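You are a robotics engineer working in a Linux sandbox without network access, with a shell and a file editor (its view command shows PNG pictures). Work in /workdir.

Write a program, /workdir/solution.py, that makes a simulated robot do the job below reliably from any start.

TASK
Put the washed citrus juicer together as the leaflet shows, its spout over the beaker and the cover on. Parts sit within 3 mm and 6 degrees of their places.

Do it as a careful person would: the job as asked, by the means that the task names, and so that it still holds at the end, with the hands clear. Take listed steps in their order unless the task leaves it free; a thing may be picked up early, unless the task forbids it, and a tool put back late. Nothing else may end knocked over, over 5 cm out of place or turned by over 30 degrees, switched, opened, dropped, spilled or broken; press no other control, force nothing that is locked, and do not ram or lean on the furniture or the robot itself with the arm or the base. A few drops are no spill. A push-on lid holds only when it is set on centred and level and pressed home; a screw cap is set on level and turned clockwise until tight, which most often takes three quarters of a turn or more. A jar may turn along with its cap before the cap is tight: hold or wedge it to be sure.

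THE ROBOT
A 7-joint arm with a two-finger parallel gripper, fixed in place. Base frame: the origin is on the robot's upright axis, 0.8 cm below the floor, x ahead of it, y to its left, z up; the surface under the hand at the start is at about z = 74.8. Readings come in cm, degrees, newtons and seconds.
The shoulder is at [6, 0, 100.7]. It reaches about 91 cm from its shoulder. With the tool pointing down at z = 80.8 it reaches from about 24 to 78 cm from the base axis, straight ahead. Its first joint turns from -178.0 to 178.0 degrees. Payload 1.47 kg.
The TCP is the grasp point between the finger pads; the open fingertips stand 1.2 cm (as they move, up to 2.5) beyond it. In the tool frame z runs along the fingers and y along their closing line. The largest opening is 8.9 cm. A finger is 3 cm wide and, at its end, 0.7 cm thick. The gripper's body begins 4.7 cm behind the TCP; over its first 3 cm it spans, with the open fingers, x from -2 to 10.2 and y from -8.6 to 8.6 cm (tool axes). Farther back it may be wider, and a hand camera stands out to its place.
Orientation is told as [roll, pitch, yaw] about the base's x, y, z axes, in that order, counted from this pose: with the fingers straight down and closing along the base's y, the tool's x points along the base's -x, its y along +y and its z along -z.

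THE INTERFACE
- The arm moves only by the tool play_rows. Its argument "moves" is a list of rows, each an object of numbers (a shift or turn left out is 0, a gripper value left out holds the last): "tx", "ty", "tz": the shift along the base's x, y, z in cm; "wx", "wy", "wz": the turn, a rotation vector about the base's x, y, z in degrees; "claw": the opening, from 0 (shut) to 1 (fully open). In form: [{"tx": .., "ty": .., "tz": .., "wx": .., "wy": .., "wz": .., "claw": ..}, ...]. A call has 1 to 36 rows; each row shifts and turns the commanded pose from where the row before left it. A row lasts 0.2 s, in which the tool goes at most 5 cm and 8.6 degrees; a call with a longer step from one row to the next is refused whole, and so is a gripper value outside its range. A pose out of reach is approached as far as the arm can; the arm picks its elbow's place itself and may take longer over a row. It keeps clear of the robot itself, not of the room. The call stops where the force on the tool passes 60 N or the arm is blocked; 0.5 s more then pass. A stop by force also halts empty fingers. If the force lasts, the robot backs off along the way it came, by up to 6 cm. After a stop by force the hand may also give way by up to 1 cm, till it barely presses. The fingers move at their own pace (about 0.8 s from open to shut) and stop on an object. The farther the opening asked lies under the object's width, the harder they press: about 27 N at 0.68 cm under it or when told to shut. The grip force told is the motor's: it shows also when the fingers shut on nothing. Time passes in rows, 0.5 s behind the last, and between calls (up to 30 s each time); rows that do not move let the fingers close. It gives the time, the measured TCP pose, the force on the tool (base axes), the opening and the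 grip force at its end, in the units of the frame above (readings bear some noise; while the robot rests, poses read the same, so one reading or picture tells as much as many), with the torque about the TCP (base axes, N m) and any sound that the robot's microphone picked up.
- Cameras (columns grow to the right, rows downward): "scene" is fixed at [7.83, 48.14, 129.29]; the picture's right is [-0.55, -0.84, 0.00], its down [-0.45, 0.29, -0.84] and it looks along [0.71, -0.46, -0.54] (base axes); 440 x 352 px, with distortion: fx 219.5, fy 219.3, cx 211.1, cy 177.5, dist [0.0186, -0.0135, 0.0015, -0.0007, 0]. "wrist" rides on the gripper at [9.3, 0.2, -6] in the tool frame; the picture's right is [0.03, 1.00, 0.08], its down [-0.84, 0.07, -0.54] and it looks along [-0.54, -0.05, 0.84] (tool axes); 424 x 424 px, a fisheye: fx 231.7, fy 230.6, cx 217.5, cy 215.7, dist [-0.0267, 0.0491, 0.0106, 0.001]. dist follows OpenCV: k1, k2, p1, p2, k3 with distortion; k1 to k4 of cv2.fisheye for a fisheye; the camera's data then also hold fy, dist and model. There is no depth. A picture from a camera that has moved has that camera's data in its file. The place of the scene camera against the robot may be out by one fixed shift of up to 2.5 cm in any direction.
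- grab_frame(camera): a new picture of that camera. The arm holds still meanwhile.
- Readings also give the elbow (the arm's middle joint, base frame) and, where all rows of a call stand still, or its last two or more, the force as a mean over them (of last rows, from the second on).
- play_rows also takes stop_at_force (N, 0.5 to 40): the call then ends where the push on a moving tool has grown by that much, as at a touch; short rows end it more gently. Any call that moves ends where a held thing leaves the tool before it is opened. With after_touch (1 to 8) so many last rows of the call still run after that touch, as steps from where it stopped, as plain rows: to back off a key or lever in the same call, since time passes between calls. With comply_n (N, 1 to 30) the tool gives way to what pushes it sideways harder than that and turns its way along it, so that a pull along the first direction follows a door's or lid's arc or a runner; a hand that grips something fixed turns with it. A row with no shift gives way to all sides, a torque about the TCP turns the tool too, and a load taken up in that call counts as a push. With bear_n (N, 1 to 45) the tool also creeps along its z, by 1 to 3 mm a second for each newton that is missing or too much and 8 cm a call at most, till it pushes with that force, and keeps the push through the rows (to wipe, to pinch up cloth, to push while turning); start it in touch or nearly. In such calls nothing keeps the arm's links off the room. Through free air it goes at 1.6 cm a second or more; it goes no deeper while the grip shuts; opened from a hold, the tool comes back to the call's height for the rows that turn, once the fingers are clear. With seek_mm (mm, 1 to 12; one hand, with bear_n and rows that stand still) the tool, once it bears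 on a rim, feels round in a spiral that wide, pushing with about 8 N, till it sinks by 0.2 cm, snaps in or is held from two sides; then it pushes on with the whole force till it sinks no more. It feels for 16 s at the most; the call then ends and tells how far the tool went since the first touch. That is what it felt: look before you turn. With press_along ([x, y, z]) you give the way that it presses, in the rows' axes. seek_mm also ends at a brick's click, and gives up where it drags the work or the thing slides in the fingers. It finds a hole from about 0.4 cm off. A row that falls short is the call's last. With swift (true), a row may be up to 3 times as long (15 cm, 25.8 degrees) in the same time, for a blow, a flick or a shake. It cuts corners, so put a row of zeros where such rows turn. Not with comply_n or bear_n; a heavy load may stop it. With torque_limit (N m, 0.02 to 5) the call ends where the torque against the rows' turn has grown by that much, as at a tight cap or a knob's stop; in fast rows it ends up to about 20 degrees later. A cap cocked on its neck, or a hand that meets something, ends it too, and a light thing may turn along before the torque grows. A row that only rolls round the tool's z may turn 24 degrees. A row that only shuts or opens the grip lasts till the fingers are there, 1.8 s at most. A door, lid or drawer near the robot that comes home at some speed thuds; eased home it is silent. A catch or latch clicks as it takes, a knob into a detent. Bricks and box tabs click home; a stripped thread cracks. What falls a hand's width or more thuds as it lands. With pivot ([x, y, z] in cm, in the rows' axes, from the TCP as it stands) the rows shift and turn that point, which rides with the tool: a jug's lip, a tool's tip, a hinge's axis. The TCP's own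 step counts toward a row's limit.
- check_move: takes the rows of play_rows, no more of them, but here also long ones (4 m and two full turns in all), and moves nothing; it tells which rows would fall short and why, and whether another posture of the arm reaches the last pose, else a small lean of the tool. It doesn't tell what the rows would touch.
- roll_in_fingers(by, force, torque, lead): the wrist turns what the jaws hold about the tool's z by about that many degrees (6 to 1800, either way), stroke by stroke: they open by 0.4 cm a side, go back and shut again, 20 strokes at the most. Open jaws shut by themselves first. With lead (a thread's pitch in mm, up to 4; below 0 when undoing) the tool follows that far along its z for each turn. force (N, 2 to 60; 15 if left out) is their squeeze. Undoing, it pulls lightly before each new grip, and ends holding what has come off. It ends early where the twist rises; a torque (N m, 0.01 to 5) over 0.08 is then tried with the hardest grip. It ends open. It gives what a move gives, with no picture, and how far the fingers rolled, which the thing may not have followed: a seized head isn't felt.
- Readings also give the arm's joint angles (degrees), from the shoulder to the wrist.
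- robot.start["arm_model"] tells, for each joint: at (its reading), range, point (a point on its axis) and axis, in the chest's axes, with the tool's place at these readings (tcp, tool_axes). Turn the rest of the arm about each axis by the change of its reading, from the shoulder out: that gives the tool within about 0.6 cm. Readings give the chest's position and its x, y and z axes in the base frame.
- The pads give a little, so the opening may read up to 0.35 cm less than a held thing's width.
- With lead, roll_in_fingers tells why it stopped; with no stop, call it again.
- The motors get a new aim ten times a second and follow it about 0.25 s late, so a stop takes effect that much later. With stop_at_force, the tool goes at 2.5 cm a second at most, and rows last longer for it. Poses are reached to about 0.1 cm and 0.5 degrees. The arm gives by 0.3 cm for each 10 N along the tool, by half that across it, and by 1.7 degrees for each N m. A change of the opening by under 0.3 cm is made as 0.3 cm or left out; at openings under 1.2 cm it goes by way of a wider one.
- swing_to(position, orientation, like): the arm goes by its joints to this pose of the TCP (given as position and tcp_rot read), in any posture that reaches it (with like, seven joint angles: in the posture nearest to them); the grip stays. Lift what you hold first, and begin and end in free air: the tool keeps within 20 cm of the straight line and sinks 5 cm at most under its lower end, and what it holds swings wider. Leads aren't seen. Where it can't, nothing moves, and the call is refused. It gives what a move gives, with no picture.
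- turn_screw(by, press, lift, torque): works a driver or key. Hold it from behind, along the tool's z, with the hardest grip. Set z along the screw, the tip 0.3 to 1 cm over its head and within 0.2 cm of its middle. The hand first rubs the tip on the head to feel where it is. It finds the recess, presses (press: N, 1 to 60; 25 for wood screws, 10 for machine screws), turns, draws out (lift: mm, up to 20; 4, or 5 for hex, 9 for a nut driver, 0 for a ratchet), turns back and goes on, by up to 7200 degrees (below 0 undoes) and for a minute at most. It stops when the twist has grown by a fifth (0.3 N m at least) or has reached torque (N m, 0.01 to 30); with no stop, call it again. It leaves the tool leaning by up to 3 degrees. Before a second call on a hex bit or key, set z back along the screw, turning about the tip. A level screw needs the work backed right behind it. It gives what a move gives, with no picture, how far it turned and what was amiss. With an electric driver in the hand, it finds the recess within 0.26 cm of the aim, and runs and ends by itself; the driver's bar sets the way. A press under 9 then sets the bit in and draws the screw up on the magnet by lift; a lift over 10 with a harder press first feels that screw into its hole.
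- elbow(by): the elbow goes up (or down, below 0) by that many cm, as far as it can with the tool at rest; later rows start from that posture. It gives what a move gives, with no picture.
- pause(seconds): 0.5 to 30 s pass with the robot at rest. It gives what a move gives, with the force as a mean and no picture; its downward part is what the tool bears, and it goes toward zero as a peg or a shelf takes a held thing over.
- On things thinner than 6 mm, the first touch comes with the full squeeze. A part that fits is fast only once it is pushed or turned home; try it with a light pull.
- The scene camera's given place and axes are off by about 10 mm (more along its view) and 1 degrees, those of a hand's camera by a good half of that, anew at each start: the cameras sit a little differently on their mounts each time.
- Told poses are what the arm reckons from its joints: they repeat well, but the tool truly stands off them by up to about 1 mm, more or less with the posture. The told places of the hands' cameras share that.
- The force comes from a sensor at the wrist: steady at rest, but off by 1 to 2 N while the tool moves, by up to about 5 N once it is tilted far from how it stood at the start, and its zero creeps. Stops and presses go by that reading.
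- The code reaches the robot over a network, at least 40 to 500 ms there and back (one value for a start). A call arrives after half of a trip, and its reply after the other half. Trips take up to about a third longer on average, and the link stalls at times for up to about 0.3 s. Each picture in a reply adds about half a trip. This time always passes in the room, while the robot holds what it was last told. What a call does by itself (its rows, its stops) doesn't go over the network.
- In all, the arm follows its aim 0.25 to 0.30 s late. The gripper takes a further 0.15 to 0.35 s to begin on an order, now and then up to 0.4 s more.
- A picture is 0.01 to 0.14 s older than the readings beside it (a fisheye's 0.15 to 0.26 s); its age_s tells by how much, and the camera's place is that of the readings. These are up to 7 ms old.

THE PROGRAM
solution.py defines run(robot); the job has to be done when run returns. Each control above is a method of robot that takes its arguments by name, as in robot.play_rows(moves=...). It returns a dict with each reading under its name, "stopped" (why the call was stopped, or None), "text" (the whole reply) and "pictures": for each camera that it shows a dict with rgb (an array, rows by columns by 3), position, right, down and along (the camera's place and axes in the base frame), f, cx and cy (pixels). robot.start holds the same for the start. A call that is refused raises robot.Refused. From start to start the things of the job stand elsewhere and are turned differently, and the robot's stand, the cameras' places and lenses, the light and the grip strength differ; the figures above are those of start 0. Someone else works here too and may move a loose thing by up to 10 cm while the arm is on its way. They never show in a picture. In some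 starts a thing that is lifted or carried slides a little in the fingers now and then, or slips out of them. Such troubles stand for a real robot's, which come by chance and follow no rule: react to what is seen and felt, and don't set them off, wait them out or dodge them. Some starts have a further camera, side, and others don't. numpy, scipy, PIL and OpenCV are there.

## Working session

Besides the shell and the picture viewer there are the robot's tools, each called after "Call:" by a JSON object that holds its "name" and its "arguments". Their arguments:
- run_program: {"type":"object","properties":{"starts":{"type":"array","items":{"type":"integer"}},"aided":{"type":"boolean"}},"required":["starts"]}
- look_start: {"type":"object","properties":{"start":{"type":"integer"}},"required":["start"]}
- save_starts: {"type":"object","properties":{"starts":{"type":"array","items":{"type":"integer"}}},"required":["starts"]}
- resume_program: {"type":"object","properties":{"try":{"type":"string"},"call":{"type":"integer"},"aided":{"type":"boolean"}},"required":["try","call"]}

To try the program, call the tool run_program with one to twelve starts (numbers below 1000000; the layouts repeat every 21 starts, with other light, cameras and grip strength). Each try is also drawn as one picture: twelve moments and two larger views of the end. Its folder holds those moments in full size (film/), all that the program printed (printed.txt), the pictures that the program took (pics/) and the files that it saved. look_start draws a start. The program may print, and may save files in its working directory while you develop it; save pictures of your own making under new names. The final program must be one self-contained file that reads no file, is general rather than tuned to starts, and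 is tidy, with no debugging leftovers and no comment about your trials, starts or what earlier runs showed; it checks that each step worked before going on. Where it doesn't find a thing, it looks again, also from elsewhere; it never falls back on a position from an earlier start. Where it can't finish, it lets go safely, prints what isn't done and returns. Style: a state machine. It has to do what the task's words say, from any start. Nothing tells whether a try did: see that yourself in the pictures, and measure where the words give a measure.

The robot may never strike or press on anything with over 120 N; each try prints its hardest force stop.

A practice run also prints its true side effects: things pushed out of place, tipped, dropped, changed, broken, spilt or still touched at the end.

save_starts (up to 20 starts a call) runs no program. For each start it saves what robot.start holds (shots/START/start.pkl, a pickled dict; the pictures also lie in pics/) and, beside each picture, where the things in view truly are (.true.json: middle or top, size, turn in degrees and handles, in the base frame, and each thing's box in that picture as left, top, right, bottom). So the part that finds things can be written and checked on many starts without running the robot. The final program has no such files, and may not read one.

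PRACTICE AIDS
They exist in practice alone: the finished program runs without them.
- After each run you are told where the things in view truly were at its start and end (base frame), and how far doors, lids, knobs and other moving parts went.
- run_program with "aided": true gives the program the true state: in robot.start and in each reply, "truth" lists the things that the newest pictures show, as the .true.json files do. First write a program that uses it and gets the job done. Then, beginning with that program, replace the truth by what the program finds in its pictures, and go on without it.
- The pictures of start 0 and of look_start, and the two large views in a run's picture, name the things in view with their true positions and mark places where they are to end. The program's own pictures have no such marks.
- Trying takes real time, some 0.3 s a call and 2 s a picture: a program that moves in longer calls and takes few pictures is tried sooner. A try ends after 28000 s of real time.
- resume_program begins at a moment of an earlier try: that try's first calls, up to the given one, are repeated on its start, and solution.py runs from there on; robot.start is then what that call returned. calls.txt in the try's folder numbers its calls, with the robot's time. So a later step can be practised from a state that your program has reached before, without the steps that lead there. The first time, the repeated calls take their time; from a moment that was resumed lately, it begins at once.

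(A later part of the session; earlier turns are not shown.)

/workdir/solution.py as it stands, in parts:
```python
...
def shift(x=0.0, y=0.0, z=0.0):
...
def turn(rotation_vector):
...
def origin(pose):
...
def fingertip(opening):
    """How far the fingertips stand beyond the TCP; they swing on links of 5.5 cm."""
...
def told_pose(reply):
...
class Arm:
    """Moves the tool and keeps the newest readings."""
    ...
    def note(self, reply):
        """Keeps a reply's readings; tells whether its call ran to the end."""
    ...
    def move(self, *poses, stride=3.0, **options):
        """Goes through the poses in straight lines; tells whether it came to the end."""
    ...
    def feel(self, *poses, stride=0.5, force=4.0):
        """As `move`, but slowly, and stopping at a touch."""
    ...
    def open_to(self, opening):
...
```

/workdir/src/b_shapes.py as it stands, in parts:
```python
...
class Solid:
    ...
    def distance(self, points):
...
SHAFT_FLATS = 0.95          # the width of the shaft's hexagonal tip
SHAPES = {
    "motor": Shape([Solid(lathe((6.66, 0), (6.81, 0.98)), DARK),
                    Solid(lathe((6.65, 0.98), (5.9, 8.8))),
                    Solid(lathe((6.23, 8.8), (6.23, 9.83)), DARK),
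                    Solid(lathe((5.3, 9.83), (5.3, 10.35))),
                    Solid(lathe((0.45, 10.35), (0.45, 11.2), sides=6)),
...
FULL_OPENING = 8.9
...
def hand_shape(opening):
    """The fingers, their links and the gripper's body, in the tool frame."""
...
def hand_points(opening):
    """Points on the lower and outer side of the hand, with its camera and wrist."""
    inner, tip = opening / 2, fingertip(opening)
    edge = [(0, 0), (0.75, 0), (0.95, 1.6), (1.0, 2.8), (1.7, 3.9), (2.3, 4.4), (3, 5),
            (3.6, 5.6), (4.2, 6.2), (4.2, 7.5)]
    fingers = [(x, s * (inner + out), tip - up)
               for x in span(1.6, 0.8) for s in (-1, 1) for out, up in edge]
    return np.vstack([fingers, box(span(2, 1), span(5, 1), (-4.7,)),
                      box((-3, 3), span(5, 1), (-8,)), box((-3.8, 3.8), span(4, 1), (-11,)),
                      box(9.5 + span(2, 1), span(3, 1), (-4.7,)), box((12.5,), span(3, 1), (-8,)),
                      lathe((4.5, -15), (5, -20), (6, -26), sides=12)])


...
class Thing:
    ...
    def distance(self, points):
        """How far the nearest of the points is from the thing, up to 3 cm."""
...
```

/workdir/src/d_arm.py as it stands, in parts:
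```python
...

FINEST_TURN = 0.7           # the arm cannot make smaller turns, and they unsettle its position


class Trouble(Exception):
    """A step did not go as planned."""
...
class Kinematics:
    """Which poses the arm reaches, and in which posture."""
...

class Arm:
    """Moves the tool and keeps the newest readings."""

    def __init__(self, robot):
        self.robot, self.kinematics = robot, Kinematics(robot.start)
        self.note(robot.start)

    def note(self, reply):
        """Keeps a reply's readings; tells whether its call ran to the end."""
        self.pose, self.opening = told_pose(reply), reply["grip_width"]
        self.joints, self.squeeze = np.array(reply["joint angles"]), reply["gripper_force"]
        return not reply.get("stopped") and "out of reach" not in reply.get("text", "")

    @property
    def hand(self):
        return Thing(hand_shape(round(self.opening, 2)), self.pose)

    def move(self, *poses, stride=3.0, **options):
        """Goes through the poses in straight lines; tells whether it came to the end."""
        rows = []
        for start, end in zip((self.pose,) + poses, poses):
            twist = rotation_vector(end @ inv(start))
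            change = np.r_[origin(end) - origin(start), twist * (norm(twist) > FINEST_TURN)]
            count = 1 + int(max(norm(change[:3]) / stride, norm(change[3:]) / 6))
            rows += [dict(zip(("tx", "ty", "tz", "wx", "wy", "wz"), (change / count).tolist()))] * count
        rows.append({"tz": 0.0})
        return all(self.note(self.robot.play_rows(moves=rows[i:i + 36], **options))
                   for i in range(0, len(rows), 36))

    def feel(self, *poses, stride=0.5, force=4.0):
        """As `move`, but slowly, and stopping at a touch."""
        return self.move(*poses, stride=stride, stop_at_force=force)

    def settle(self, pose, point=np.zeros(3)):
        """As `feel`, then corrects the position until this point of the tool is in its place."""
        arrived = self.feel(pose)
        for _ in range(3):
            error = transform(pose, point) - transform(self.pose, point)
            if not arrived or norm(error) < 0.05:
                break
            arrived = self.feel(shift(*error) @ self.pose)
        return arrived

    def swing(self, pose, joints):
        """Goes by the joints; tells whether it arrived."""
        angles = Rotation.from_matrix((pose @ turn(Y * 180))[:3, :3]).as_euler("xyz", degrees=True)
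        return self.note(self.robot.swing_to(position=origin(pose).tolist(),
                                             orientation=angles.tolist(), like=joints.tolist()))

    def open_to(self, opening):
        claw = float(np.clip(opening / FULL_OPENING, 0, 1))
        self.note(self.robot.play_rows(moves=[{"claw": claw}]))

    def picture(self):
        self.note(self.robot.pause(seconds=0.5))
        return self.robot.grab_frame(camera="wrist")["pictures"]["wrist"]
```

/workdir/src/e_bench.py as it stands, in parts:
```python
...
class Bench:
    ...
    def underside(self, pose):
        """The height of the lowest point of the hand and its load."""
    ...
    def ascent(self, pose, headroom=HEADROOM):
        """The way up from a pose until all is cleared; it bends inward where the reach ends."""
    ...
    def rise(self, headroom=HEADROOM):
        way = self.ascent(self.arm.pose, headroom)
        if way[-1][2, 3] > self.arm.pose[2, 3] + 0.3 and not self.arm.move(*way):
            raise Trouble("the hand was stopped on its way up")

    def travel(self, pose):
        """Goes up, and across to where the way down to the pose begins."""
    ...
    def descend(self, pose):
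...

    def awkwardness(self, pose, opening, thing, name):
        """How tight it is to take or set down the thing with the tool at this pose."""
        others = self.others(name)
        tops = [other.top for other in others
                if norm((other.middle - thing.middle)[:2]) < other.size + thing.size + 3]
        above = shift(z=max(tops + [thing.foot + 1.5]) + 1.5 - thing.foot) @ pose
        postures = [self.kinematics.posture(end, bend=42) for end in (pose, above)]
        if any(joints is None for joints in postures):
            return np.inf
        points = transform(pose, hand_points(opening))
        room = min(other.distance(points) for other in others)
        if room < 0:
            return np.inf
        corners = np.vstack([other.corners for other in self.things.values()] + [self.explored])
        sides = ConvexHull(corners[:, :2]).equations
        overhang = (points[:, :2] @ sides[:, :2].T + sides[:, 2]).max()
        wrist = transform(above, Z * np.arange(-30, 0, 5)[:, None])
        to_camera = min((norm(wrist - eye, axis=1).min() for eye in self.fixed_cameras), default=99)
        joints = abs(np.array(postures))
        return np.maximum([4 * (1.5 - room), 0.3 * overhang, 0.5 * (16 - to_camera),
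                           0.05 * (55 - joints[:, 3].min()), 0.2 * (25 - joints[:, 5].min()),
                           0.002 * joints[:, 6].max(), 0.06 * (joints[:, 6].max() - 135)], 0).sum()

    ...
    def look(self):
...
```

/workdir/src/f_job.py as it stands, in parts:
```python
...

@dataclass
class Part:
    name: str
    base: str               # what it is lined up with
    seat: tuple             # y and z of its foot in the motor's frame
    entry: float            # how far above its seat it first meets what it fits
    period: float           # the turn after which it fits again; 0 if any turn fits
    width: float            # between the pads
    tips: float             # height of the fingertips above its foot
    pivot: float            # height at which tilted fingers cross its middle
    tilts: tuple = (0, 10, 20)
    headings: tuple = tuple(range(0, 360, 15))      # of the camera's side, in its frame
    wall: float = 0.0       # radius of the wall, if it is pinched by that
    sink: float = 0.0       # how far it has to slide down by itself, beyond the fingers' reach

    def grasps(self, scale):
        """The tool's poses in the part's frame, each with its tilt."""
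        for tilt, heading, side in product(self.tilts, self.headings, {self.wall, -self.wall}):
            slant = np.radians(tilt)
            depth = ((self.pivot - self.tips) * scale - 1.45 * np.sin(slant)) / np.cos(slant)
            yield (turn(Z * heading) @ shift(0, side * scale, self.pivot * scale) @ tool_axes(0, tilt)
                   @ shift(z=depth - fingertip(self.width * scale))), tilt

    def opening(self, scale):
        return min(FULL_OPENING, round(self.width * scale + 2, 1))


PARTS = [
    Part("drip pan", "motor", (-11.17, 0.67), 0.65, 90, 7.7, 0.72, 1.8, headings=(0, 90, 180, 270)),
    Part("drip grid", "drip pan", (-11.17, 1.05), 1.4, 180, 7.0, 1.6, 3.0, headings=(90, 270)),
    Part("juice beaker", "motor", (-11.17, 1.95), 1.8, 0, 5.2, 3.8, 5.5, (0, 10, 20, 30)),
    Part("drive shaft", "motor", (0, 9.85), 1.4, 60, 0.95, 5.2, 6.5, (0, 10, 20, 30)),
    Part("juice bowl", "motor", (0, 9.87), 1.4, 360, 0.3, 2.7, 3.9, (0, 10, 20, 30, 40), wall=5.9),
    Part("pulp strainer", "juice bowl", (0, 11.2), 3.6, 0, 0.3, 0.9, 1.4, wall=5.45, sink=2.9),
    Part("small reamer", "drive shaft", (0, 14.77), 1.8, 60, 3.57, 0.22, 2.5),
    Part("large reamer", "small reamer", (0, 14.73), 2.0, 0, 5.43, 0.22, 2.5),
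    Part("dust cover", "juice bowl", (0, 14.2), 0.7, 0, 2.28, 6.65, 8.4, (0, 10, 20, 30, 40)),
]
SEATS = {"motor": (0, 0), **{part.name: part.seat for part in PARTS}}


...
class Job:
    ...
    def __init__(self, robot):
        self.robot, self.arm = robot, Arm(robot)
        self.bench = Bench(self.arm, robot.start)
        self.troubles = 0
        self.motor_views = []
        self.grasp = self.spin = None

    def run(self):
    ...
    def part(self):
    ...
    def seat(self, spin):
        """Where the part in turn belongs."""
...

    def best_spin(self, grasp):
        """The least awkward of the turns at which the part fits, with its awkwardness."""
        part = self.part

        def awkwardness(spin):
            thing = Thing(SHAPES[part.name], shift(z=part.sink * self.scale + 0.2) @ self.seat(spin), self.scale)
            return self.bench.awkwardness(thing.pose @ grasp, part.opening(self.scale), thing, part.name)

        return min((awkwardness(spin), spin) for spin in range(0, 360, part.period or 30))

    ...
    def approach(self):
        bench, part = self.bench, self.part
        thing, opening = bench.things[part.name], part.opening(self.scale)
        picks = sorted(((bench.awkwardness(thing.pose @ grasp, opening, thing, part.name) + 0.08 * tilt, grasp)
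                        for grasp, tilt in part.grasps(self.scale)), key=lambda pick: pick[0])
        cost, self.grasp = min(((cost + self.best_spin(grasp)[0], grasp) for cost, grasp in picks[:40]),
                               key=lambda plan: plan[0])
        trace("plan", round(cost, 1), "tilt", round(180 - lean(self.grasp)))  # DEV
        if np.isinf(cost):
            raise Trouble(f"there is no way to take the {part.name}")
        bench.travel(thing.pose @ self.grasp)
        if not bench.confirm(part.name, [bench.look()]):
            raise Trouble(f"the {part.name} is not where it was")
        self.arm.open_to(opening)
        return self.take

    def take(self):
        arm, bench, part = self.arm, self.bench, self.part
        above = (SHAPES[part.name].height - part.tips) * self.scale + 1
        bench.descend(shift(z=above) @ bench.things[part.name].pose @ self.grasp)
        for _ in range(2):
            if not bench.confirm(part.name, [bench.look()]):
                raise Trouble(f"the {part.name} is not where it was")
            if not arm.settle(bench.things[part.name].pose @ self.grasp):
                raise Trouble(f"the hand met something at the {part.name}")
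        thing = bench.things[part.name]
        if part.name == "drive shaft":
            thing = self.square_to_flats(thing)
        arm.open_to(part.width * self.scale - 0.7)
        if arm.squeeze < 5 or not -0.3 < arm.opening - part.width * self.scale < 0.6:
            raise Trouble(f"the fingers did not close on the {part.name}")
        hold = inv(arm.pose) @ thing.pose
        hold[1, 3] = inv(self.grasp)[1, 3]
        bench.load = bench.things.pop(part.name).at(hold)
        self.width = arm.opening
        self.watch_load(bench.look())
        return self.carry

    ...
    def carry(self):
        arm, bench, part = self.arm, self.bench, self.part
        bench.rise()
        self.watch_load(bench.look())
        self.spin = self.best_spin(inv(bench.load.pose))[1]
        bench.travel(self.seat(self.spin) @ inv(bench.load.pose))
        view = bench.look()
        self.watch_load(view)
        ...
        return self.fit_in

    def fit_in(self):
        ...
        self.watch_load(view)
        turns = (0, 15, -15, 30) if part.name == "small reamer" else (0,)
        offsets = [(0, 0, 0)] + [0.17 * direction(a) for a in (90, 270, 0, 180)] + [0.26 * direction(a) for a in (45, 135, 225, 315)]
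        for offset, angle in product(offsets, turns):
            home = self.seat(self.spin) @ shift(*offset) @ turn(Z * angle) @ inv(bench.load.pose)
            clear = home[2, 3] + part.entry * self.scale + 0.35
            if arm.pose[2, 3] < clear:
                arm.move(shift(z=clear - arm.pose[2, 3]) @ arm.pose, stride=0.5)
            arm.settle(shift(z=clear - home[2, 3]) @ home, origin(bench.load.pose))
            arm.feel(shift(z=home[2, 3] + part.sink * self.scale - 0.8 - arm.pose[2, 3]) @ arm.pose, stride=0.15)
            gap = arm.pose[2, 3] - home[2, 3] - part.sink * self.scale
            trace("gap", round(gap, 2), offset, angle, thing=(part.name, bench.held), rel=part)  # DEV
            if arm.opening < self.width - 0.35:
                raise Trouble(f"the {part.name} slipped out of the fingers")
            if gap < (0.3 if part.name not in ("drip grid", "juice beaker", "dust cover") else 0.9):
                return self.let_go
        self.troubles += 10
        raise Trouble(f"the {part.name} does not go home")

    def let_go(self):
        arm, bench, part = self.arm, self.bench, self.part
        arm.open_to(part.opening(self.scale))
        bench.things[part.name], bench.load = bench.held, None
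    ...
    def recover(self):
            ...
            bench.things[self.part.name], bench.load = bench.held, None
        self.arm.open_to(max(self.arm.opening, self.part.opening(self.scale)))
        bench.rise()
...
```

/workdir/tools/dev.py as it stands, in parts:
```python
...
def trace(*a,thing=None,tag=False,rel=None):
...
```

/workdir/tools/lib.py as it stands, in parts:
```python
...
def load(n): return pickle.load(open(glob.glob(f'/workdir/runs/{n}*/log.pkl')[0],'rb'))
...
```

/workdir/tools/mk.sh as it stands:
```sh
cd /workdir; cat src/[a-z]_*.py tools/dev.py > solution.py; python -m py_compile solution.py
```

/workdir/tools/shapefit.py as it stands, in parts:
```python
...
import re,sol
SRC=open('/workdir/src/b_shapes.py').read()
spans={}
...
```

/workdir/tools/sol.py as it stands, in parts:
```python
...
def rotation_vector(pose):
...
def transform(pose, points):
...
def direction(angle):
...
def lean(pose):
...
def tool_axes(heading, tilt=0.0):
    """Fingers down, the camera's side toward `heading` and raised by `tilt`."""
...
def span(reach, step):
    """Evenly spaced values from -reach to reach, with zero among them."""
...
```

```bash
cd /workdir && grep ^search runs/016_start5/trace.txt | head -18 | cut -c1-150; head -3 runs/018_start2/printed.txt; python tools/sh.py 560 3 016_5 19::.7 20::.7 20; python - <<'E'
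import pickle
L=pickle.load(open('/workdir/runs/016_start5/log.pkl','rb'))
for n,t in L[19]['truth'].items():print(t)
E
```

```text
search dust cover [0.57 0.26 0.25 0.12] | err [0.06 0.15 0.02] tool [ 0.01 -0.17] yaw 0.0 tilt 0/0
search dust cover [0.27 0.32 0.24 0.16] | err [ 18.44 -67.56  -0.02] tool [38.45 53.4 ] yaw 0.0 tilt 0/0
search juice bowl [0.18 0.21 0.15 0.09] | err [-29.57  71.91   0.08] tool [-48.54 -52.63] yaw 103.9 tilt 0/0
search juice bowl [0.88 0.28 0.23 0.11] | err [0.01 0.02 0.11] tool [ 0.06 -0.02] yaw 19.9 tilt 0/0
search pulp strainer [0.06 0.08 0.04 0.07] | err [22.71 48.67  0.06] tool [ -0.04 -53.71] yaw 0.0 tilt 0/0
search pulp strainer [0.93 0.1  0.14 0.13] | err [0.02 0.02 0.09] tool [ 0.06 -0.03] yaw 0.0 tilt 0/0
search drip pan [0.94 0.19 0.32 0.42] | err [0.01 0.06 0.04] tool [ 0.   -0.06] yaw -0.4 tilt 0/0
search drip pan [0.39 0.3  0.56 0.29] | err [ 21.82 -75.61  -0.06] tool [43.92 59.26] yaw 22.8 tilt 0/0
search drip grid [0.97 0.97 0.11 0.27] | err [-0.05  0.11 -0.05] tool [-0.1  -0.07] yaw 0.2 tilt 0/0
search drip grid [0.18 0.1  0.29 0.27] | err [ 29.66 -56.32   0.1 ] tool [43.09 38.47] yaw -60.3 tilt 0/0
search large reamer [0.21 0.18 0.28 0.08] | err [-21.1   71.65   0.09] tool [-41.94 -55.98] yaw 0.0 tilt 0/0
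search large reamer [0.89 0.13 0.2  0.13] | err [-0.04  0.06  0.1 ] tool [-0.   -0.03] yaw 0.0 tilt 0/0
search juice beaker [0.32 0.51 0.29 0.13] | err [-0.01  0.06  0.03] tool [-0.02 -0.05] yaw 0.0 tilt 0/0
search juice beaker [0.27 0.3  0.2  0.2 ] | err [ 27.06 -64.74   0.1 ] tool [44.12 47.19] yaw 0.0 tilt 0/0
search small reamer [0.25 0.2  0.14 0.11] | err [-12.68  67.78   0.09] tool [-34.07 -56.04] yaw 27.0 tilt 0/0
search small reamer [0.81 0.24 0.35 0.25] | err [-0.02  0.08  0.15] tool [ 0.03 -0.06] yaw 27.0 tilt 0/0
search drive shaft [0.36 0.   0.25 0.06] | err [ 7.04 42.67  0.07] tool [ -9.91 -41.63] yaw 25.0 tilt 0/0
search drive shaft [0.75 0.3  0.34 0.34] | err [ 0.01 -0.05  0.07] tool [0.06 0.04] yaw 25.0 tilt 0/0
(0.17, 0, 0) 3 touch [ 0.27  0.01 -0.57 -0.    0.3  -0.  ] [ 0.07 -0.12 -0.5 ] [-0.04  0.02  0.  ]
    seek [ 0.51 -0.66 -0.59 -0.    0.1  -0.4 ] [-0.09  0.52 -2.7 ] t 17.2 None ['the tool went since the first touch: [0.34, 0.59, 0.03]']
(0, -0.2, 0.5) 3 touch [ 0.03 -0.24 -0.57  0.2   0.2   0.6 ] [ 0.24 -0.27 -0.6 ] [-0.02 -0.09  0.01]
{'name': 'juicer motor', 'centre': [52.7, 5.7, 79.0], 'size': [13.5, 22.1, 11.1], 'yaw': 174.0, 'tilt': 0, 'foot_top_z': [73.5, 84.6]}
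{'name': 'drip pan', 'centre': [53.3, 12.5, 75.1], 'size': [7.7, 7.7, 1.7], 'yaw': -96.0, 'tilt': 0, 'foot_top_z': [74.2, 75.9]}
{'name': 'drip grid', 'centre': [54.7, 30.5, 75.1], 'size': [6.9, 6.9, 2.6], 'yaw': 166.0, 'tilt': 0, 'foot_top_z': [73.8, 76.5]}
{'name': 'juice beaker', 'centre': [62.8, 28.9, 76.7], 'size': [5.2, 5.2, 5.8], 'yaw': 128.0, 'tilt': 0, 'foot_top_z': [73.8, 79.7]}
{'name': 'drive shaft', 'centre': [51.8, -13.6, 77.2], 'size': [1.7, 1.7, 6.7], 'yaw': -85.0, 'tilt': 0, 'foot_top_z': [73.8, 80.6]}
{'name': 'juice bowl', 'centre': [72.4, -26.8, 76.3], 'size': [12.3, 16.1, 4.9], 'yaw': 32.0, 'tilt': 0, 'foot_top_z': [73.8, 78.7]}
{'name': 'pulp strainer', 'centre': [55.4, -30.4, 74.7], 'size': [11.3, 11.3, 1.8], 'yaw': -176.0, 'tilt': 0, 'foot_top_z': [73.8, 75.6]}
{'name': 'small reamer', 'centre': [58.8, -16.8, 75.5], 'size': [3.6, 3.6, 3.4], 'yaw': -27.0, 'tilt': 0, 'foot_top_z': [73.8, 77.2]}
{'name': 'large reamer', 'centre': [69.6, -15.3, 76.3], 'size': [5.4, 5.4, 4.9], 'yaw': 168.0, 'tilt': 0, 'foot_top_z': [73.8, 78.7]}
{'name': 'dust cover', 'centre': [67.9, 41.8, 77.8], 'size': [13.4, 13.4, 8.0], 'yaw': 159.0, 'tilt': 0, 'foot_top_z': [73.8, 81.8]}
{'name': 'parts tray', 'centre': [62.7, 38.2, 74.1], 'size': [27.4, 32.1, 1.3], 'yaw': -95.0, 'tilt': 0, 'foot_top_z': [73.5, 74.8]}
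{'name': 'teal t-shirt', 'centre': [91.9, 24.6, 77.8], 'corners': [[98.0, 32.3, 79.6], [82.7, 31.5, 73.7], [85.8, 9.7, 74.2], [100.6, 14.6, 73.6]], 'top_z': 87.9, 'own_corners': [[82.4, 23.4, 74.0], [92.9, 26.5, 73.6], [84.1, 11.5, 74.6], [84.8, 30.4, 73.6]], 'lies_open': 0.12, 'neck': [103.1, 21.6, 73.9]}
{'name': 'citrus juicer leaflet', 'centre': [92.7, -19.5, 86.7], 'size': [42.0, 19.3, 26.5], 'yaw': -89.0, 'tilt': 0, 'foot_top_z': [73.5, 100.0]}
```

View /workdir/v/a.png

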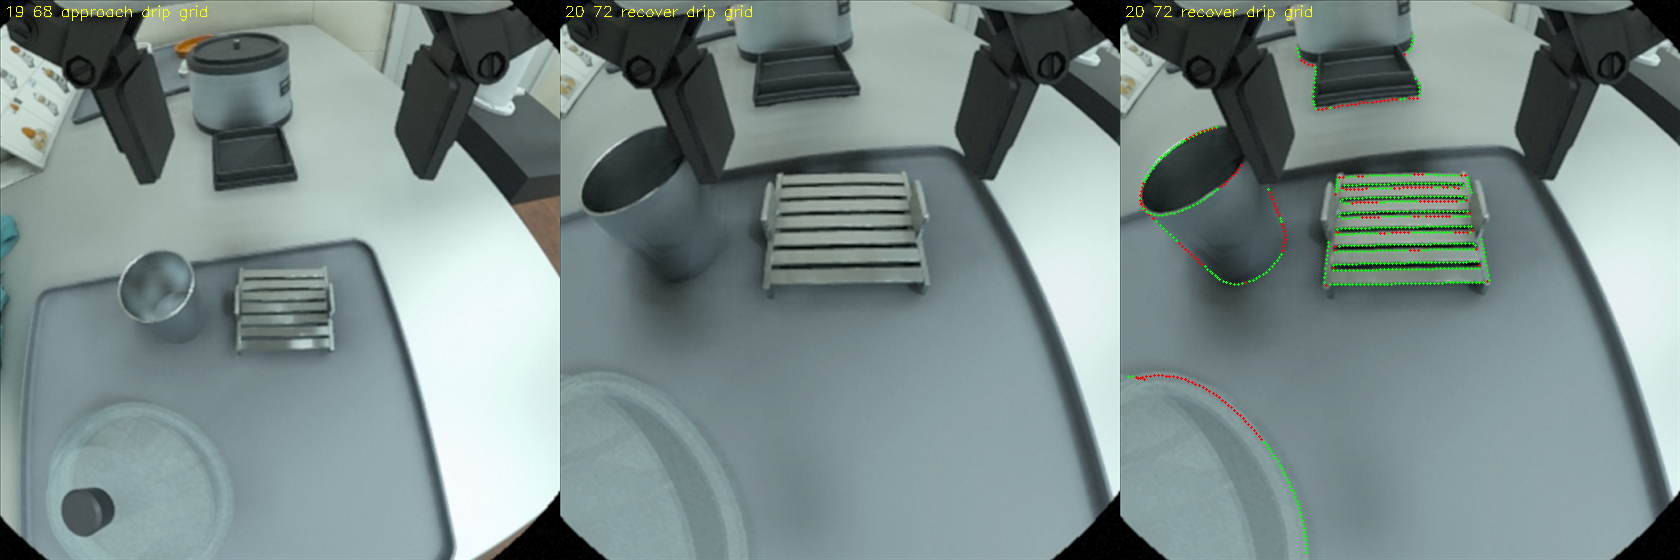

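```bash
cd /workdir && cat > tools/e6.py <<'E'
np.set_printoptions(suppress=True,precision=2,linewidth=200)
def run(robot):
    r=robot.pause(seconds=.5);P0=told_pose(r);R=P0[:3,:3]
    arm=Arm.__new__(Arm);arm.robot=robot;arm.note(r)
    t=[t for t in robot.grab_frame(camera='wrist')['truth'] if 'motor' in t['name']][0];s=t['size'][1]/22.2
    A=origin(shift(t['centre'][0],t['centre'][1],t['foot_top_z'][0])@turn(Z*75.6)@shift(0,s*4.3,9.83*s));rad=6.23*s
    def at(p):
        P=P0.copy();P[:3,3]=p;return P
    for op,ax in ((8.9,1),(4,1),(4,0)):
        arm.open_to(op);u=R[:,ax];base=rad+(op/2 if ax else 0)
        if ax==0:A=A+R[:,1]*(op/2+.4)
        arm.move(at(A+u*(base+4)+Z*7));out=.7
        for up in ((.3,.9,1.6,2.3,3,3.7,4.4,5.1) if ax else (.3,1.6,3,4.4)):
            arm.move(at(A+u*(base+out+1.5)+Z*(arm.pose[2,3]-A[2])),at(A+u*(base+out+1.5)+Z*(fingertip(op)-up)),stride=1)
            ok=arm.feel(at(A+u*base+Z*(fingertip(op)-up)),stride=.15,force=2.5)
            out=(origin(arm.pose)-A)@u-base
            print(op,ax,up,round(out,2),ok,arm.opening)
        arm.move(shift(*u*2)@arm.pose,at(A+u*(base+6)+Z*7),stride=1)
E
cat src/[a-d]_*.py tools/e6.py > solution.py; grep TOUCH runs/016_start5/trace.txt | cut -c1-150
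```

```text
      #60 play_ t93 [53.32, 12.5, 76.6] [0.1, 0.0, -95.6] F [0.2, 0.0, 0.2] T [0.03, -0.02, 0.0] w 7.68 16.8 q [14, 23, 1, 124, -1, 33, -69] stopped i
      #70 play_ t109 [54.6, 30.54, 80.13] [-0.1, 0.1, -103.8] F [-0.1, 0.1, 0.0] T [-0.01, 0.01, 0.0] w 8.88 0.0 q [31, 31, 1, 102, 0, 46, -44] stoppe
      #89 play_ t137 [54.7, 30.44, 80.06] [0.3, -0.1, -103.7] F [-0.2, -0.1, 0.5] T [0.01, -0.01, 0.0] w 8.88 0.1 q [32, 31, 0, 103, -1, 46, -44] stop
      #108 play_ t165 [54.72, 30.5, 80.07] [0.4, -0.1, -104.1] F [0.1, -0.2, 0.5] T [-0.01, 0.01, 0.0] w 8.88 0.0 q [32, 32, 1, 102, -1, 46, -43] stop
      #127 play_ t194 [54.69, 30.54, 80.07] [0.2, 0.0, -103.7] F [-0.1, 0.2, 0.3] T [-0.03, -0.01, 0.01] w 8.88 0.1 q [32, 32, 0, 102, 0, 46, -44] sto
      #146 play_ t222 [54.67, 30.61, 80.1] [-0.1, 0.1, -103.5] F [0.0, 0.0, 0.5] T [0.0, 0.01, 0.0] w 8.88 0.1 q [31, 32, 2, 102, -1, 46, -44] stopped
      #165 play_ t251 [54.75, 30.54, 80.11] [0.0, 0.2, -103.7] F [-0.3, 0.1, 0.4] T [-0.02, -0.03, 0.01] w 8.88 0.0 q [32, 32, 0, 102, 0, 46, -44] sto
      #184 play_ t279 [54.74, 30.52, 80.11] [0.1, 0.1, -103.8] F [-0.6, 0.1, 1.3] T [0.05, -0.1, 0.05] w 8.88 0.1 q [32, 32, 0, 102, 0, 46, -44] stopp
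```

Call:
{"name": "resume_program", "arguments": {"try": "014_start2", "call": 57, "aided": true}}

```text
start 2: the program ran to its end; ended at 220 s after 51 calls; force stops 0; side effects: none; picture: runs/019_start2/film.png
truly, at the start (base frame, cm): juicer motor middle [63.1, -7.8, 80.4], turned 76.0 degrees; drip pan middle [57.9, 28.0, 75.8], turned 118.0 degrees; drip grid middle [56.4, 14.6, 76.3], turned 32.0 degrees; juice beaker middle [63.2, -31.6, 78.0], turned 125.0 degrees; drive shaft middle [50.6, -30.7, 78.4], turned -61.0 degrees; juice bowl middle [65.4, -44.7, 77.5], turned 60.0 degrees; pulp strainer middle [50.2, -46.3, 75.8], turned -172.0 degrees; small reamer middle [55.4, -32.7, 76.7], turned 127.0 degrees; large reamer middle [65.3, 14.9, 77.5], turned -58.0 degrees; dust cover middle [71.8, 24.5, 79.1], turned -137.0 degrees
truly, at the end (base frame, cm): juicer motor middle [63.1, -7.8, 80.4], turned 76.0 degrees; drip pan middle [70.2, -9.6, 76.2], turned 166.0 degrees; drip grid middle [56.4, 14.6, 76.3], turned 32.0 degrees; juice beaker middle [63.2, -31.6, 78.0], turned 125.0 degrees; drive shaft middle [50.6, -30.7, 78.4], turned -61.0 degrees; juice bowl middle [65.4, -44.7, 77.5], turned 60.0 degrees; pulp strainer middle [50.2, -46.3, 75.8], turned -172.0 degrees; small reamer middle [55.4, -32.7, 76.7], turned 127.0 degrees; large reamer middle [65.3, 14.9, 77.5], turned -58.0 degrees; dust cover middle [71.8, 24.5, 79.1], turned -137.0 degrees; citrus juicer leaflet middle [88.2, -37.1, 87.8], turned -96.0 degrees; teal t-shirt middle [92.7, 5.7, 78.9], its own corners (two of the hem, then the upper outer ends) [[83.2, 5.8, 75.0], [94.0, 7.5, 74.7], [83.3, -6.2, 75.7], [86.5, 12.4, 74.6]], the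 middle of its top edge [103.4, 1.3, 74.9], 12% lying open; parts tray middle [59.1, -40.5, 75.2], turned -95.0 degrees; parts tray middle [65.8, 21.5, 75.2], turned -94.0 degrees
8.9 1 0.3 0.71 False 8.87
8.9 1 0.9 1.47 False 8.87
8.9 1 1.6 1.46 False 8.87
8.9 1 2.3 1.48 False 8.87
8.9 1 3 1.48 False 8.87
8.9 1 3.7 1.49 False 8.87
8.9 1 4.4 1.85 False 8.87
8.9 1 5.1 2.6 False 8.87
4 1 0.3 0.77 False 3.97
4 1 0.9 1.47 False 3.97
4 1 1.6 1.47 False 3.97
4 1 2.3 1.45 False 3.97
4 1 3 1.49 False 3.97
4 1 3.7 1.52 False 3.97
4 1 4.4 1.86 False 3.97
4 1 5.1 2.64 False 3.97
4 0 0.3 1.54 False 3.97
4 0 1.6 1.54 False 3.97
4 0 3 1.61 False 3.97
4 0 4.4 1.69 False 3.97
```

View /workdir/runs/019_start2/film.png

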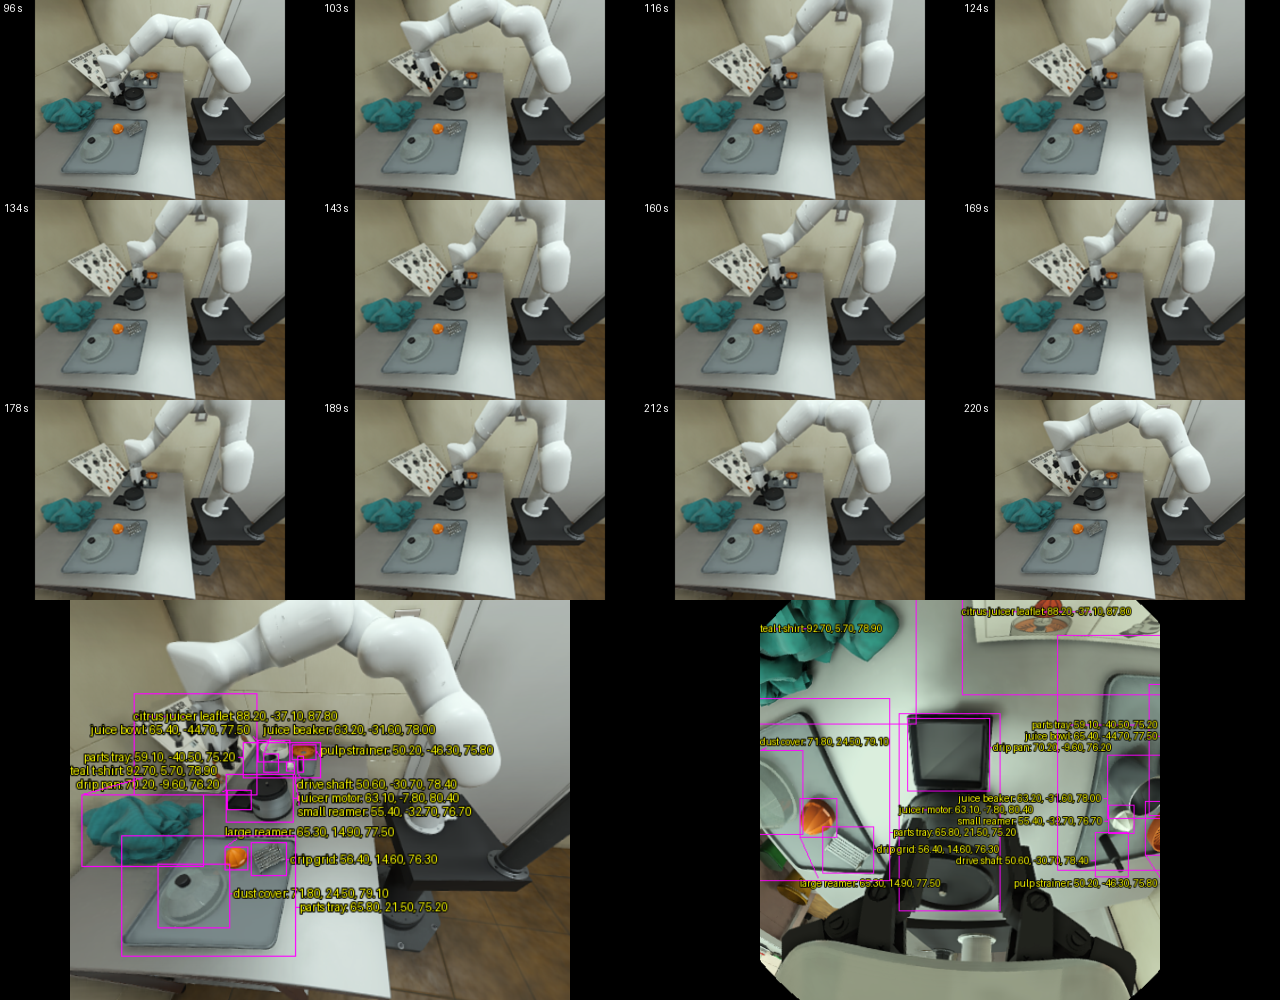

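```bash
cd /workdir && ls v/ runs/002_start1 runs/003_start0 runs/003_start0/pics | head -80; cat tools/leaf.py
```

```text
runs/002_start1:
pics

runs/003_start0:
calls.txt
film
film.png
log.pkl
pics
printed.txt
solution.py

runs/003_start0/pics:
000_scene.json
000_scene.png
000_wrist.json
000_wrist.png
002_wrist.json
002_wrist.png
003_scene.json
003_scene.png
005_wrist.json
005_wrist.png
007_wrist.json
007_wrist.png
009_wrist.json
009_wrist.png
012_wrist.json
012_wrist.png
014_wrist.json
014_wrist.png
016_wrist.json
016_wrist.png

v/:
a.png
b.png
cal.pkl
cal2.pkl
x0.pkl
import sys;sys.path.insert(0,'tools')
from base import *
L=pickle.load(open('runs/004_start0/log.pkl','rb'))
n=np.array([np.cos(np.radians(5)),np.sin(np.radians(5)),0]); t=np.array([-n[1],n[0],0])
B=np.array([92,-13,74.8])-9.65*n; up=n*0.454+np.array([0,0,.891])
ims=[]
for e,(h,y) in zip(L,[(23,15),(23,5),(23,-5),(23,-15),(14,-15),(14,-5),(14,5),(14,15),(5,15),(5,5),(5,-5),(5,-15)]):
    best=None
    u=np.linspace(6,-6,480);v=np.linspace(5.5,-5.5,440)
    P=B+up*(h+v)[:,None,None]+t*(y+u)[None,:,None]
    if (h,y)==(14,-15): e=L[11]
    c=Cam(e['pic']);uv=c.proj(P).astype(np.float32)
    ims.append(((-h,-y),cv2.remap(c.rgb[:,:,::-1].copy(),uv[...,0],uv[...,1],cv2.INTER_CUBIC)))
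ims=[i for _,i in sorted(ims,key=lambda x:x[0])]
cv2.imwrite('v/a.png',np.clip(np.vstack([np.hstack(ims[i:i+4]) for i in (0,4,8)])*1.3,0,255))
```

```bash
cd /workdir && python tools/leaf.py && python -c "
import cv2;i=cv2.imread('v/a.png');cv2.imwrite('v/a.png',cv2.resize(i,None,fx=.8,fy=.8,interpolation=cv2.INTER_AREA))"
```

```text
[ WARN:0@0.466] global loadsave.cpp:1063 imwrite_ Unsupported depth image for selected encoder is fallbacked to CV_8U.
```

View /workdir/v/a.png

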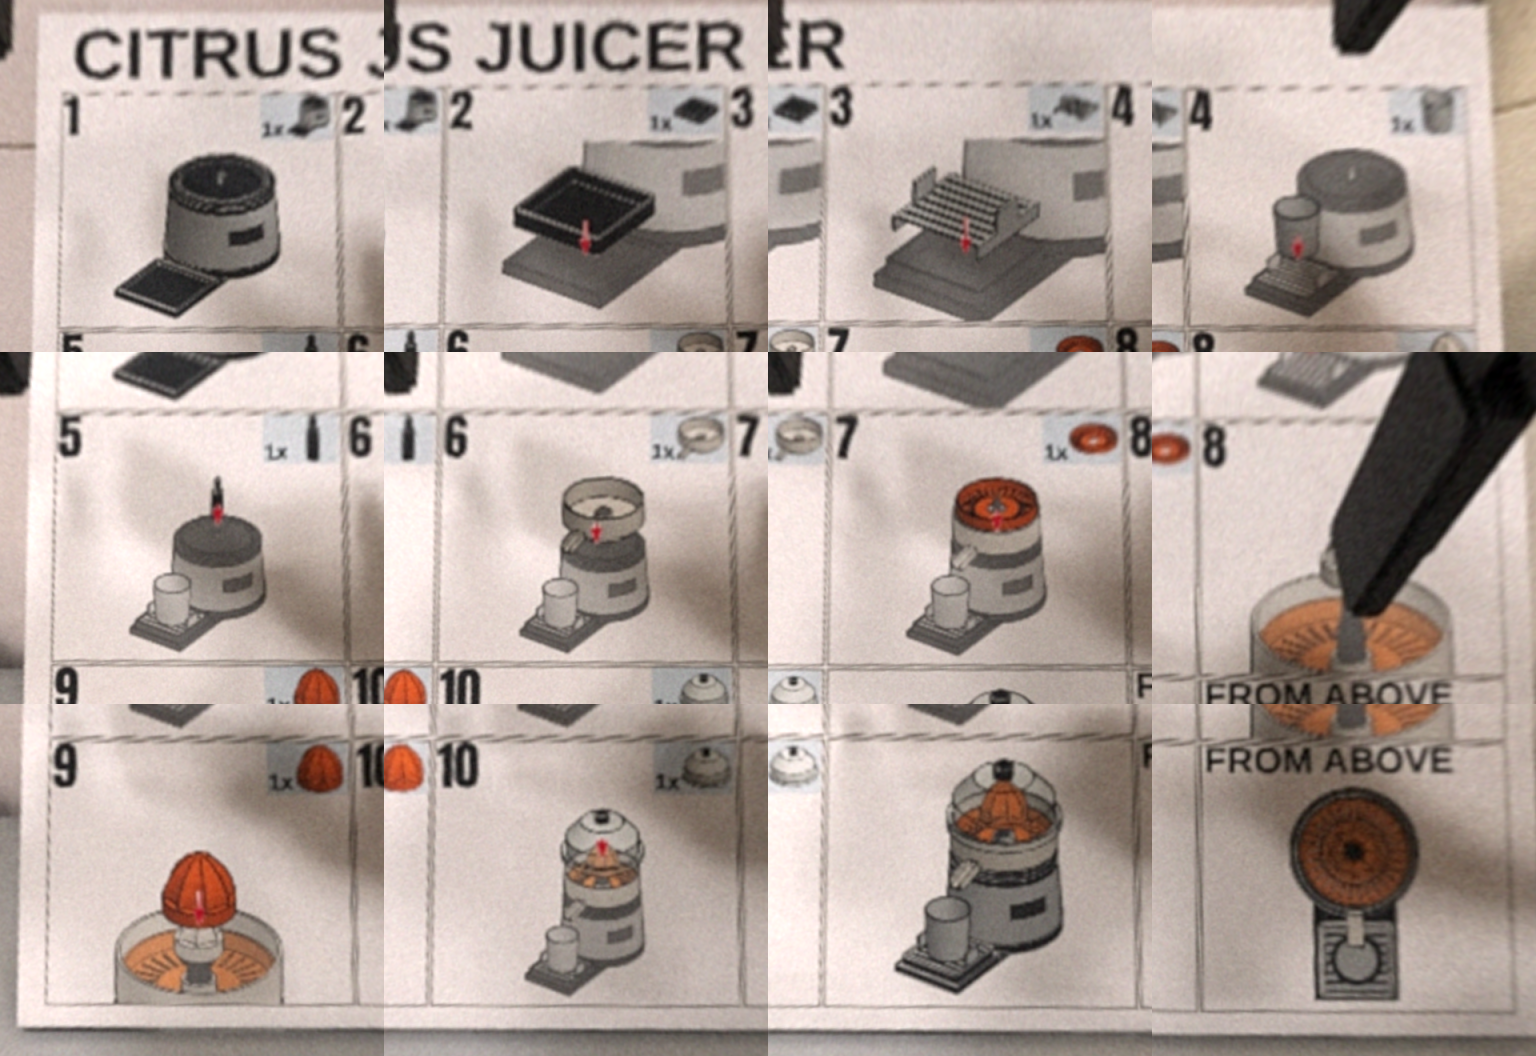

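```bash
cd /workdir && python - <<'E'
p='src/b_shapes.py';s=open(p).read()
a=s.index("    edge = [(0, 0), (0.75, 0)");b=s.index("    return np.vstack([fingers")
s=s[:a]+'''    edge = ([(0, 0), (0.75, 0)] + [(1.5, up) for up in np.linspace(0.7, 3.7, 6)]
            + [(1.9, 4.4), (2.3, 4.75), (2.7, 5.1), (3.4, 5.6), (4.2, 6.2), (4.2, 7.5)])
    fingers = [(x, s * (inner + out), tip - up)
               for x in span(1.6, 0.8) for s in (-1, 1) for out, up in edge]
'''+s[b:]
open(p,'w').write(s)

p='src/d_arm.py';s=open(p).read()
s=s.replace('''FINEST_TURN = 0.7           # the arm cannot make smaller turns, and they unsettle its position


''','')
s=s[:s.index("class Arm:")]+'''class Arm:
    """Moves the tool, and keeps the newest readings and the commanded pose (`aim`)."""

    def __init__(self, robot):
        self.robot, self.kinematics = robot, Kinematics(robot.start)
        self.note(robot.start)

    def note(self, reply, aim=None):
        """Keeps a reply's readings; tells whether its call ran to the end."""
        self.pose, self.opening = told_pose(reply), reply["grip_width"]
        self.joints, self.squeeze = np.array(reply["joint angles"]), reply["gripper_force"]
        arrived = not reply.get("stopped") and "out of reach" not in reply.get("text", "")
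        self.aim = aim if arrived and aim is not None else self.pose
        if arrived and aim is not None: trace("         off", origin(self.pose) - origin(aim), rotation_vector(self.pose @ inv(aim)))  # DEV
        return arrived

    @property
    def hand(self):
        return Thing(hand_shape(round(self.opening, 2)), self.pose)

    def move(self, *poses, stride=3.0, **options):
        """Goes through the poses in straight lines; tells whether it came to the end."""
        rows = []
        for start, end in zip((self.aim,) + poses, poses):
            change = np.r_[origin(end) - origin(start), rotation_vector(end @ inv(start))]
            count = 1 + int(max(norm(change[:3]) / stride, norm(change[3:]) / 6))
            row = dict(zip(("tx", "ty", "tz", "wx", "wy", "wz"), (change / count).tolist()))
            rows += [row] * count
        rows.append({"tz": 0.0})
        return all(self.note(self.robot.play_rows(moves=rows[i:i + 36], **options), poses[-1])
                   for i in range(0, len(rows), 36))

    def feel(self, *poses, stride=0.5, force=4.0):
        """As `move`, but slowly, and stopping at a touch."""
        return self.move(*poses, stride=stride, stop_at_force=force)

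    def seek(self, force=3.0, reach=0.4):
        """Bears down lightly and feels round for the place where the load sinks in."""
        self.note(self.robot.play_rows(moves=[{"tz": 0.0}] * 3, bear_n=force, seek_mm=10 * reach,
                                       press_along=[0, 0, -1]))

    def swing(self, pose, joints):
        """Goes by the joints; tells whether it arrived."""
        angles = Rotation.from_matrix((pose @ turn(Y * 180))[:3, :3]).as_euler("xyz", degrees=True)
        reply = self.robot.swing_to(position=origin(pose).tolist(), orientation=angles.tolist(),
                                    like=joints.tolist())
        return self.note(reply, pose)

    def open_to(self, opening):
        claw = float(np.clip(opening / FULL_OPENING, 0, 1))
        self.note(self.robot.play_rows(moves=[{"claw": claw}]), self.aim)

    def picture(self):
        self.note(self.robot.pause(seconds=0.5), self.aim)
        return self.robot.grab_frame(camera="wrist")["pictures"]["wrist"]

'''
open(p,'w').write(s)

p='src/f_job.py';s=open(p).read()
a=s.index("@dataclass\nclass Part");b=s.index("SEATS =")
s=s[:a]+'''@dataclass
class Grasp:
    pose: np.ndarray        # of the tool, in the part's frame
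    width: float
    cost: float


@dataclass
class Hold:
    """A way to hold an upright part."""
    width: float            # between the pads
    tips: float             # height of the fingertips above its foot
    pivot: float            # height at which tilted fingers cross its middle
    tilt: int = 20          # at most
    headings: range = range(0, 360, 15)     # of the camera's side, in the part's frame
    wall: float = 0.0       # radius of the wall, if it is pinched by that
    cost: float = 0.0

    def grasps(self, scale):
        for tilt, heading, side in product(range(0, self.tilt + 1, 10), self.headings,
                                           {self.wall, -self.wall}):
            slant = np.radians(tilt)
            depth = ((self.pivot - self.tips) * scale - 1.45 * np.sin(slant)) / np.cos(slant)
            pose = (turn(Z * heading) @ shift(0, side * scale, self.pivot * scale)
                    @ tool_axes(0, tilt) @ shift(z=depth - fingertip(self.width * scale)))
            yield Grasp(pose, self.width * scale, self.cost + 0.08 * tilt)


@dataclass
class Part:
    name: str
    base: str               # what it is lined up with
    seat: tuple             # y and z of its foot in the motor's frame
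    entry: float            # how far above its seat it first meets what it fits
    period: float           # the turn after which it fits again; 0 if any turn fits
    holds: list
    sink: float = 0.0       # how far it has to slide down by itself, beyond the fingers' reach


PARTS = [
    Part("drip pan", "motor", (-11.17, 0.67), 0.6, 90,
         [Hold(7.7, 0.72, 1.8, 20, range(0, 360, 90)),
          Hold(0.2, 0.72, 1.3, 20, range(0, 360, 90), wall=3.75, cost=2)]),
    Part("drip grid", "drip pan", (-11.17, 1.05), 1.4, 180,
         [Hold(7.0, 1.6, 3.0, 20, range(90, 360, 180)),
          Hold(0.27, 1.6, 2.2, 20, range(90, 360, 180), wall=3.35, cost=2)]),
    Part("juice beaker", "motor", (-11.17, 1.95), 1.8, 0, [Hold(5.2, 3.8, 5.5, 30)]),
    Part("drive shaft", "motor", (0, 9.85), 1.4, 60, [Hold(SHAFT_FLATS, 5.2, 6.5, 30)]),
    Part("juice bowl", "motor", (0, 9.87), 1.4, 360, [Hold(0.3, 2.7, 3.9, 40, wall=5.9)]),
    Part("pulp strainer", "juice bowl", (0, 11.2), 3.6, 0, [Hold(0.3, 0.9, 1.4, wall=5.45)], 2.9),
    Part("small reamer", "drive shaft", (0, 14.77), 1.8, 60, [Hold(3.57, 0.22, 2.5)]),
    Part("large reamer", "small reamer", (0, 14.73), 2.0, 0, [Hold(5.43, 0.22, 2.5)]),
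    Part("dust cover", "juice bowl", (0, 14.2), 0.7, 0, [Hold(2.28, 6.65, 8.4, 40)]),
]
'''+s[b:]
s=s.replace('''    def best_spin(self, grasp):''','''    def best_spin(self, grasp, width):''')
s=s.replace("self.bench.awkwardness(thing.pose @ grasp, part.opening(self.scale), thing, part.name)","self.bench.awkwardness(thing.pose @ grasp, width, thing, part.name)[0]")
a=s.index("        thing, opening = bench.things[part.name]");b=s.index("        if np.isinf(cost):")
s=s[:a]+'''        thing = bench.things[part.name]
        picks = [(*bench.awkwardness(thing.pose @ grasp.pose, grasp.width, thing, part.name), grasp)
                 for hold in part.holds for grasp in hold.grasps(self.scale)]
        cost = np.inf
        for taking, opening, grasp in sorted(picks, key=lambda pick: pick[0] + pick[2].cost):
            if taking + grasp.cost >= cost:
                break
            total = taking + grasp.cost + self.best_spin(grasp.pose, grasp.width)[0]
            if total < cost:
                cost, self.grasp, self.opening = total, grasp, opening
        trace("plan", round(cost, 1), "tilt", round(180 - lean(self.grasp.pose)), "width", round(self.grasp.width, 1), self.opening)  # DEV
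'''+s[b:]
s=s.replace("bench.travel(thing.pose @ self.grasp)","bench.travel(thing.pose @ self.grasp.pose)").replace("self.arm.open_to(opening)","self.arm.open_to(self.opening)")
s=s.replace('''        above = (SHAPES[part.name].height - part.tips) * self.scale + 1
        bench.descend(shift(z=above) @ bench.things[part.name].pose @ self.grasp)''','''        pose = bench.things[part.name].pose @ self.grasp.pose
        bench.descend(shift(z=bench.things[part.name].top + 1 - bench.underside(pose)) @ pose)''')
s=s.replace("arm.settle(bench.things[part.name].pose @ self.grasp)","arm.feel(bench.things[part.name].pose @ self.grasp.pose)")
s=s.replace("part.width * self.scale","self.grasp.width").replace("inv(self.grasp)[1, 3]","inv(self.grasp.pose)[1, 3]")
s=s.replace("self.best_spin(inv(bench.load.pose))","self.best_spin(inv(bench.load.pose), self.grasp.width)")
a=s.index('        turns = (0, 15, -15, 30)');b=s.index("        self.troubles += 10")
s=s[:a]+'''        turns = (0, 15, -15, 30) if part.name == "small reamer" else (0,)
        offsets = [(0, 0, 0)] + [0.2 * direction(a) for a in (90, 210, 330)]
        for offset, angle in product(offsets, turns):
            home = (shift(z=part.sink * self.scale) @ self.seat(self.spin) @ shift(*offset)
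                    @ turn(Z * angle) @ inv(bench.load.pose))
            clear = shift(z=(part.entry - part.sink) * self.scale + 0.35) @ home
            arm.move(shift(z=clear[2, 3] - arm.aim[2, 3]) @ arm.aim, clear, stride=0.5)
            for seeking in (False, True):
                if seeking:
                    arm.seek()
                arm.feel(shift(z=home[2, 3] - 0.8 - arm.aim[2, 3]) @ arm.aim, stride=0.15, force=3)
                gap = arm.pose[2, 3] - home[2, 3]
                bench.look()  # DEV
                trace("gap", round(gap, 2), offset, angle, seeking, thing=(part.name, bench.held), rel=part)  # DEV
                if arm.opening < self.width - 0.35:
                    raise Trouble(f"the {part.name} slipped out of the fingers")
                if gap < 0.3:
                    return self.let_go
'''+s[b:]
s=s.replace("arm.open_to(part.opening(self.scale))","arm.open_to(arm.opening + 1)").replace("self.arm.open_to(max(self.arm.opening, self.part.opening(self.scale)))","self.arm.open_to(max(self.arm.opening, self.opening))")
s=s.replace("self.grasp = self.spin = None","self.grasp = self.spin = None\n        self.opening = FULL_OPENING")
open(p,'w').write(s)

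p='src/e_bench.py';s=open(p).read()
s=s.replace('''    def awkwardness(self, pose, opening, thing, name):
        """How tight it is to take or set down the thing with the tool at this pose."""
        others = self.others(name)
''','''    def awkwardness(self, pose, width, thing, name):
        """How tight it is to take or set down the thing at this tool pose, and the best opening."""
        others = self.others(name)

        def tightness(opening):
            room = min(other.distance(transform(pose, hand_points(opening))) for other in others)
            return np.inf if room < 0.05 else 4 * max(1.2 - room, 0) + 3 / (opening - width)

        tight, opening = min((tightness(opening), opening) for opening in
                             {min(round(width + spare, 1), FULL_OPENING) for spare in (1, 1.4, 2)})
        if np.isinf(tight):
            return np.inf, opening
''')
s=s.replace('''            return np.inf
        points = transform(pose, hand_points(opening))
        room = min(other.distance(points) for other in others)
        if room < 0:
            return np.inf
''','''            return np.inf, opening
        points = transform(pose, hand_points(opening))
''')
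s=s.replace("np.maximum([4 * (1.5 - room), 0.3","np.maximum([tight, 0.3").replace("- 135)], 0).sum()","- 135)], 0).sum(), opening")
s=s.replace('''        way = self.ascent(self.arm.pose, headroom)
        if way[-1][2, 3] > self.arm.pose[2, 3] + 0.3''','''        way = self.ascent(self.arm.aim, headroom)
        if way[-1][2, 3] > self.arm.aim[2, 3] + 0.3''')
open(p,'w').write(s)
E
sh tools/mk.sh; cat > tools/tr.sh <<'E'
# tr.sh RUN : brief traces
for d in /workdir/runs/$1*; do echo "== $d"; grep -v "^      \|^search\|^STATE" $d/trace.txt | grep -E "${2:-.}" | cut -c1-${3:-170}; done
E
```

```text
(no output)
```

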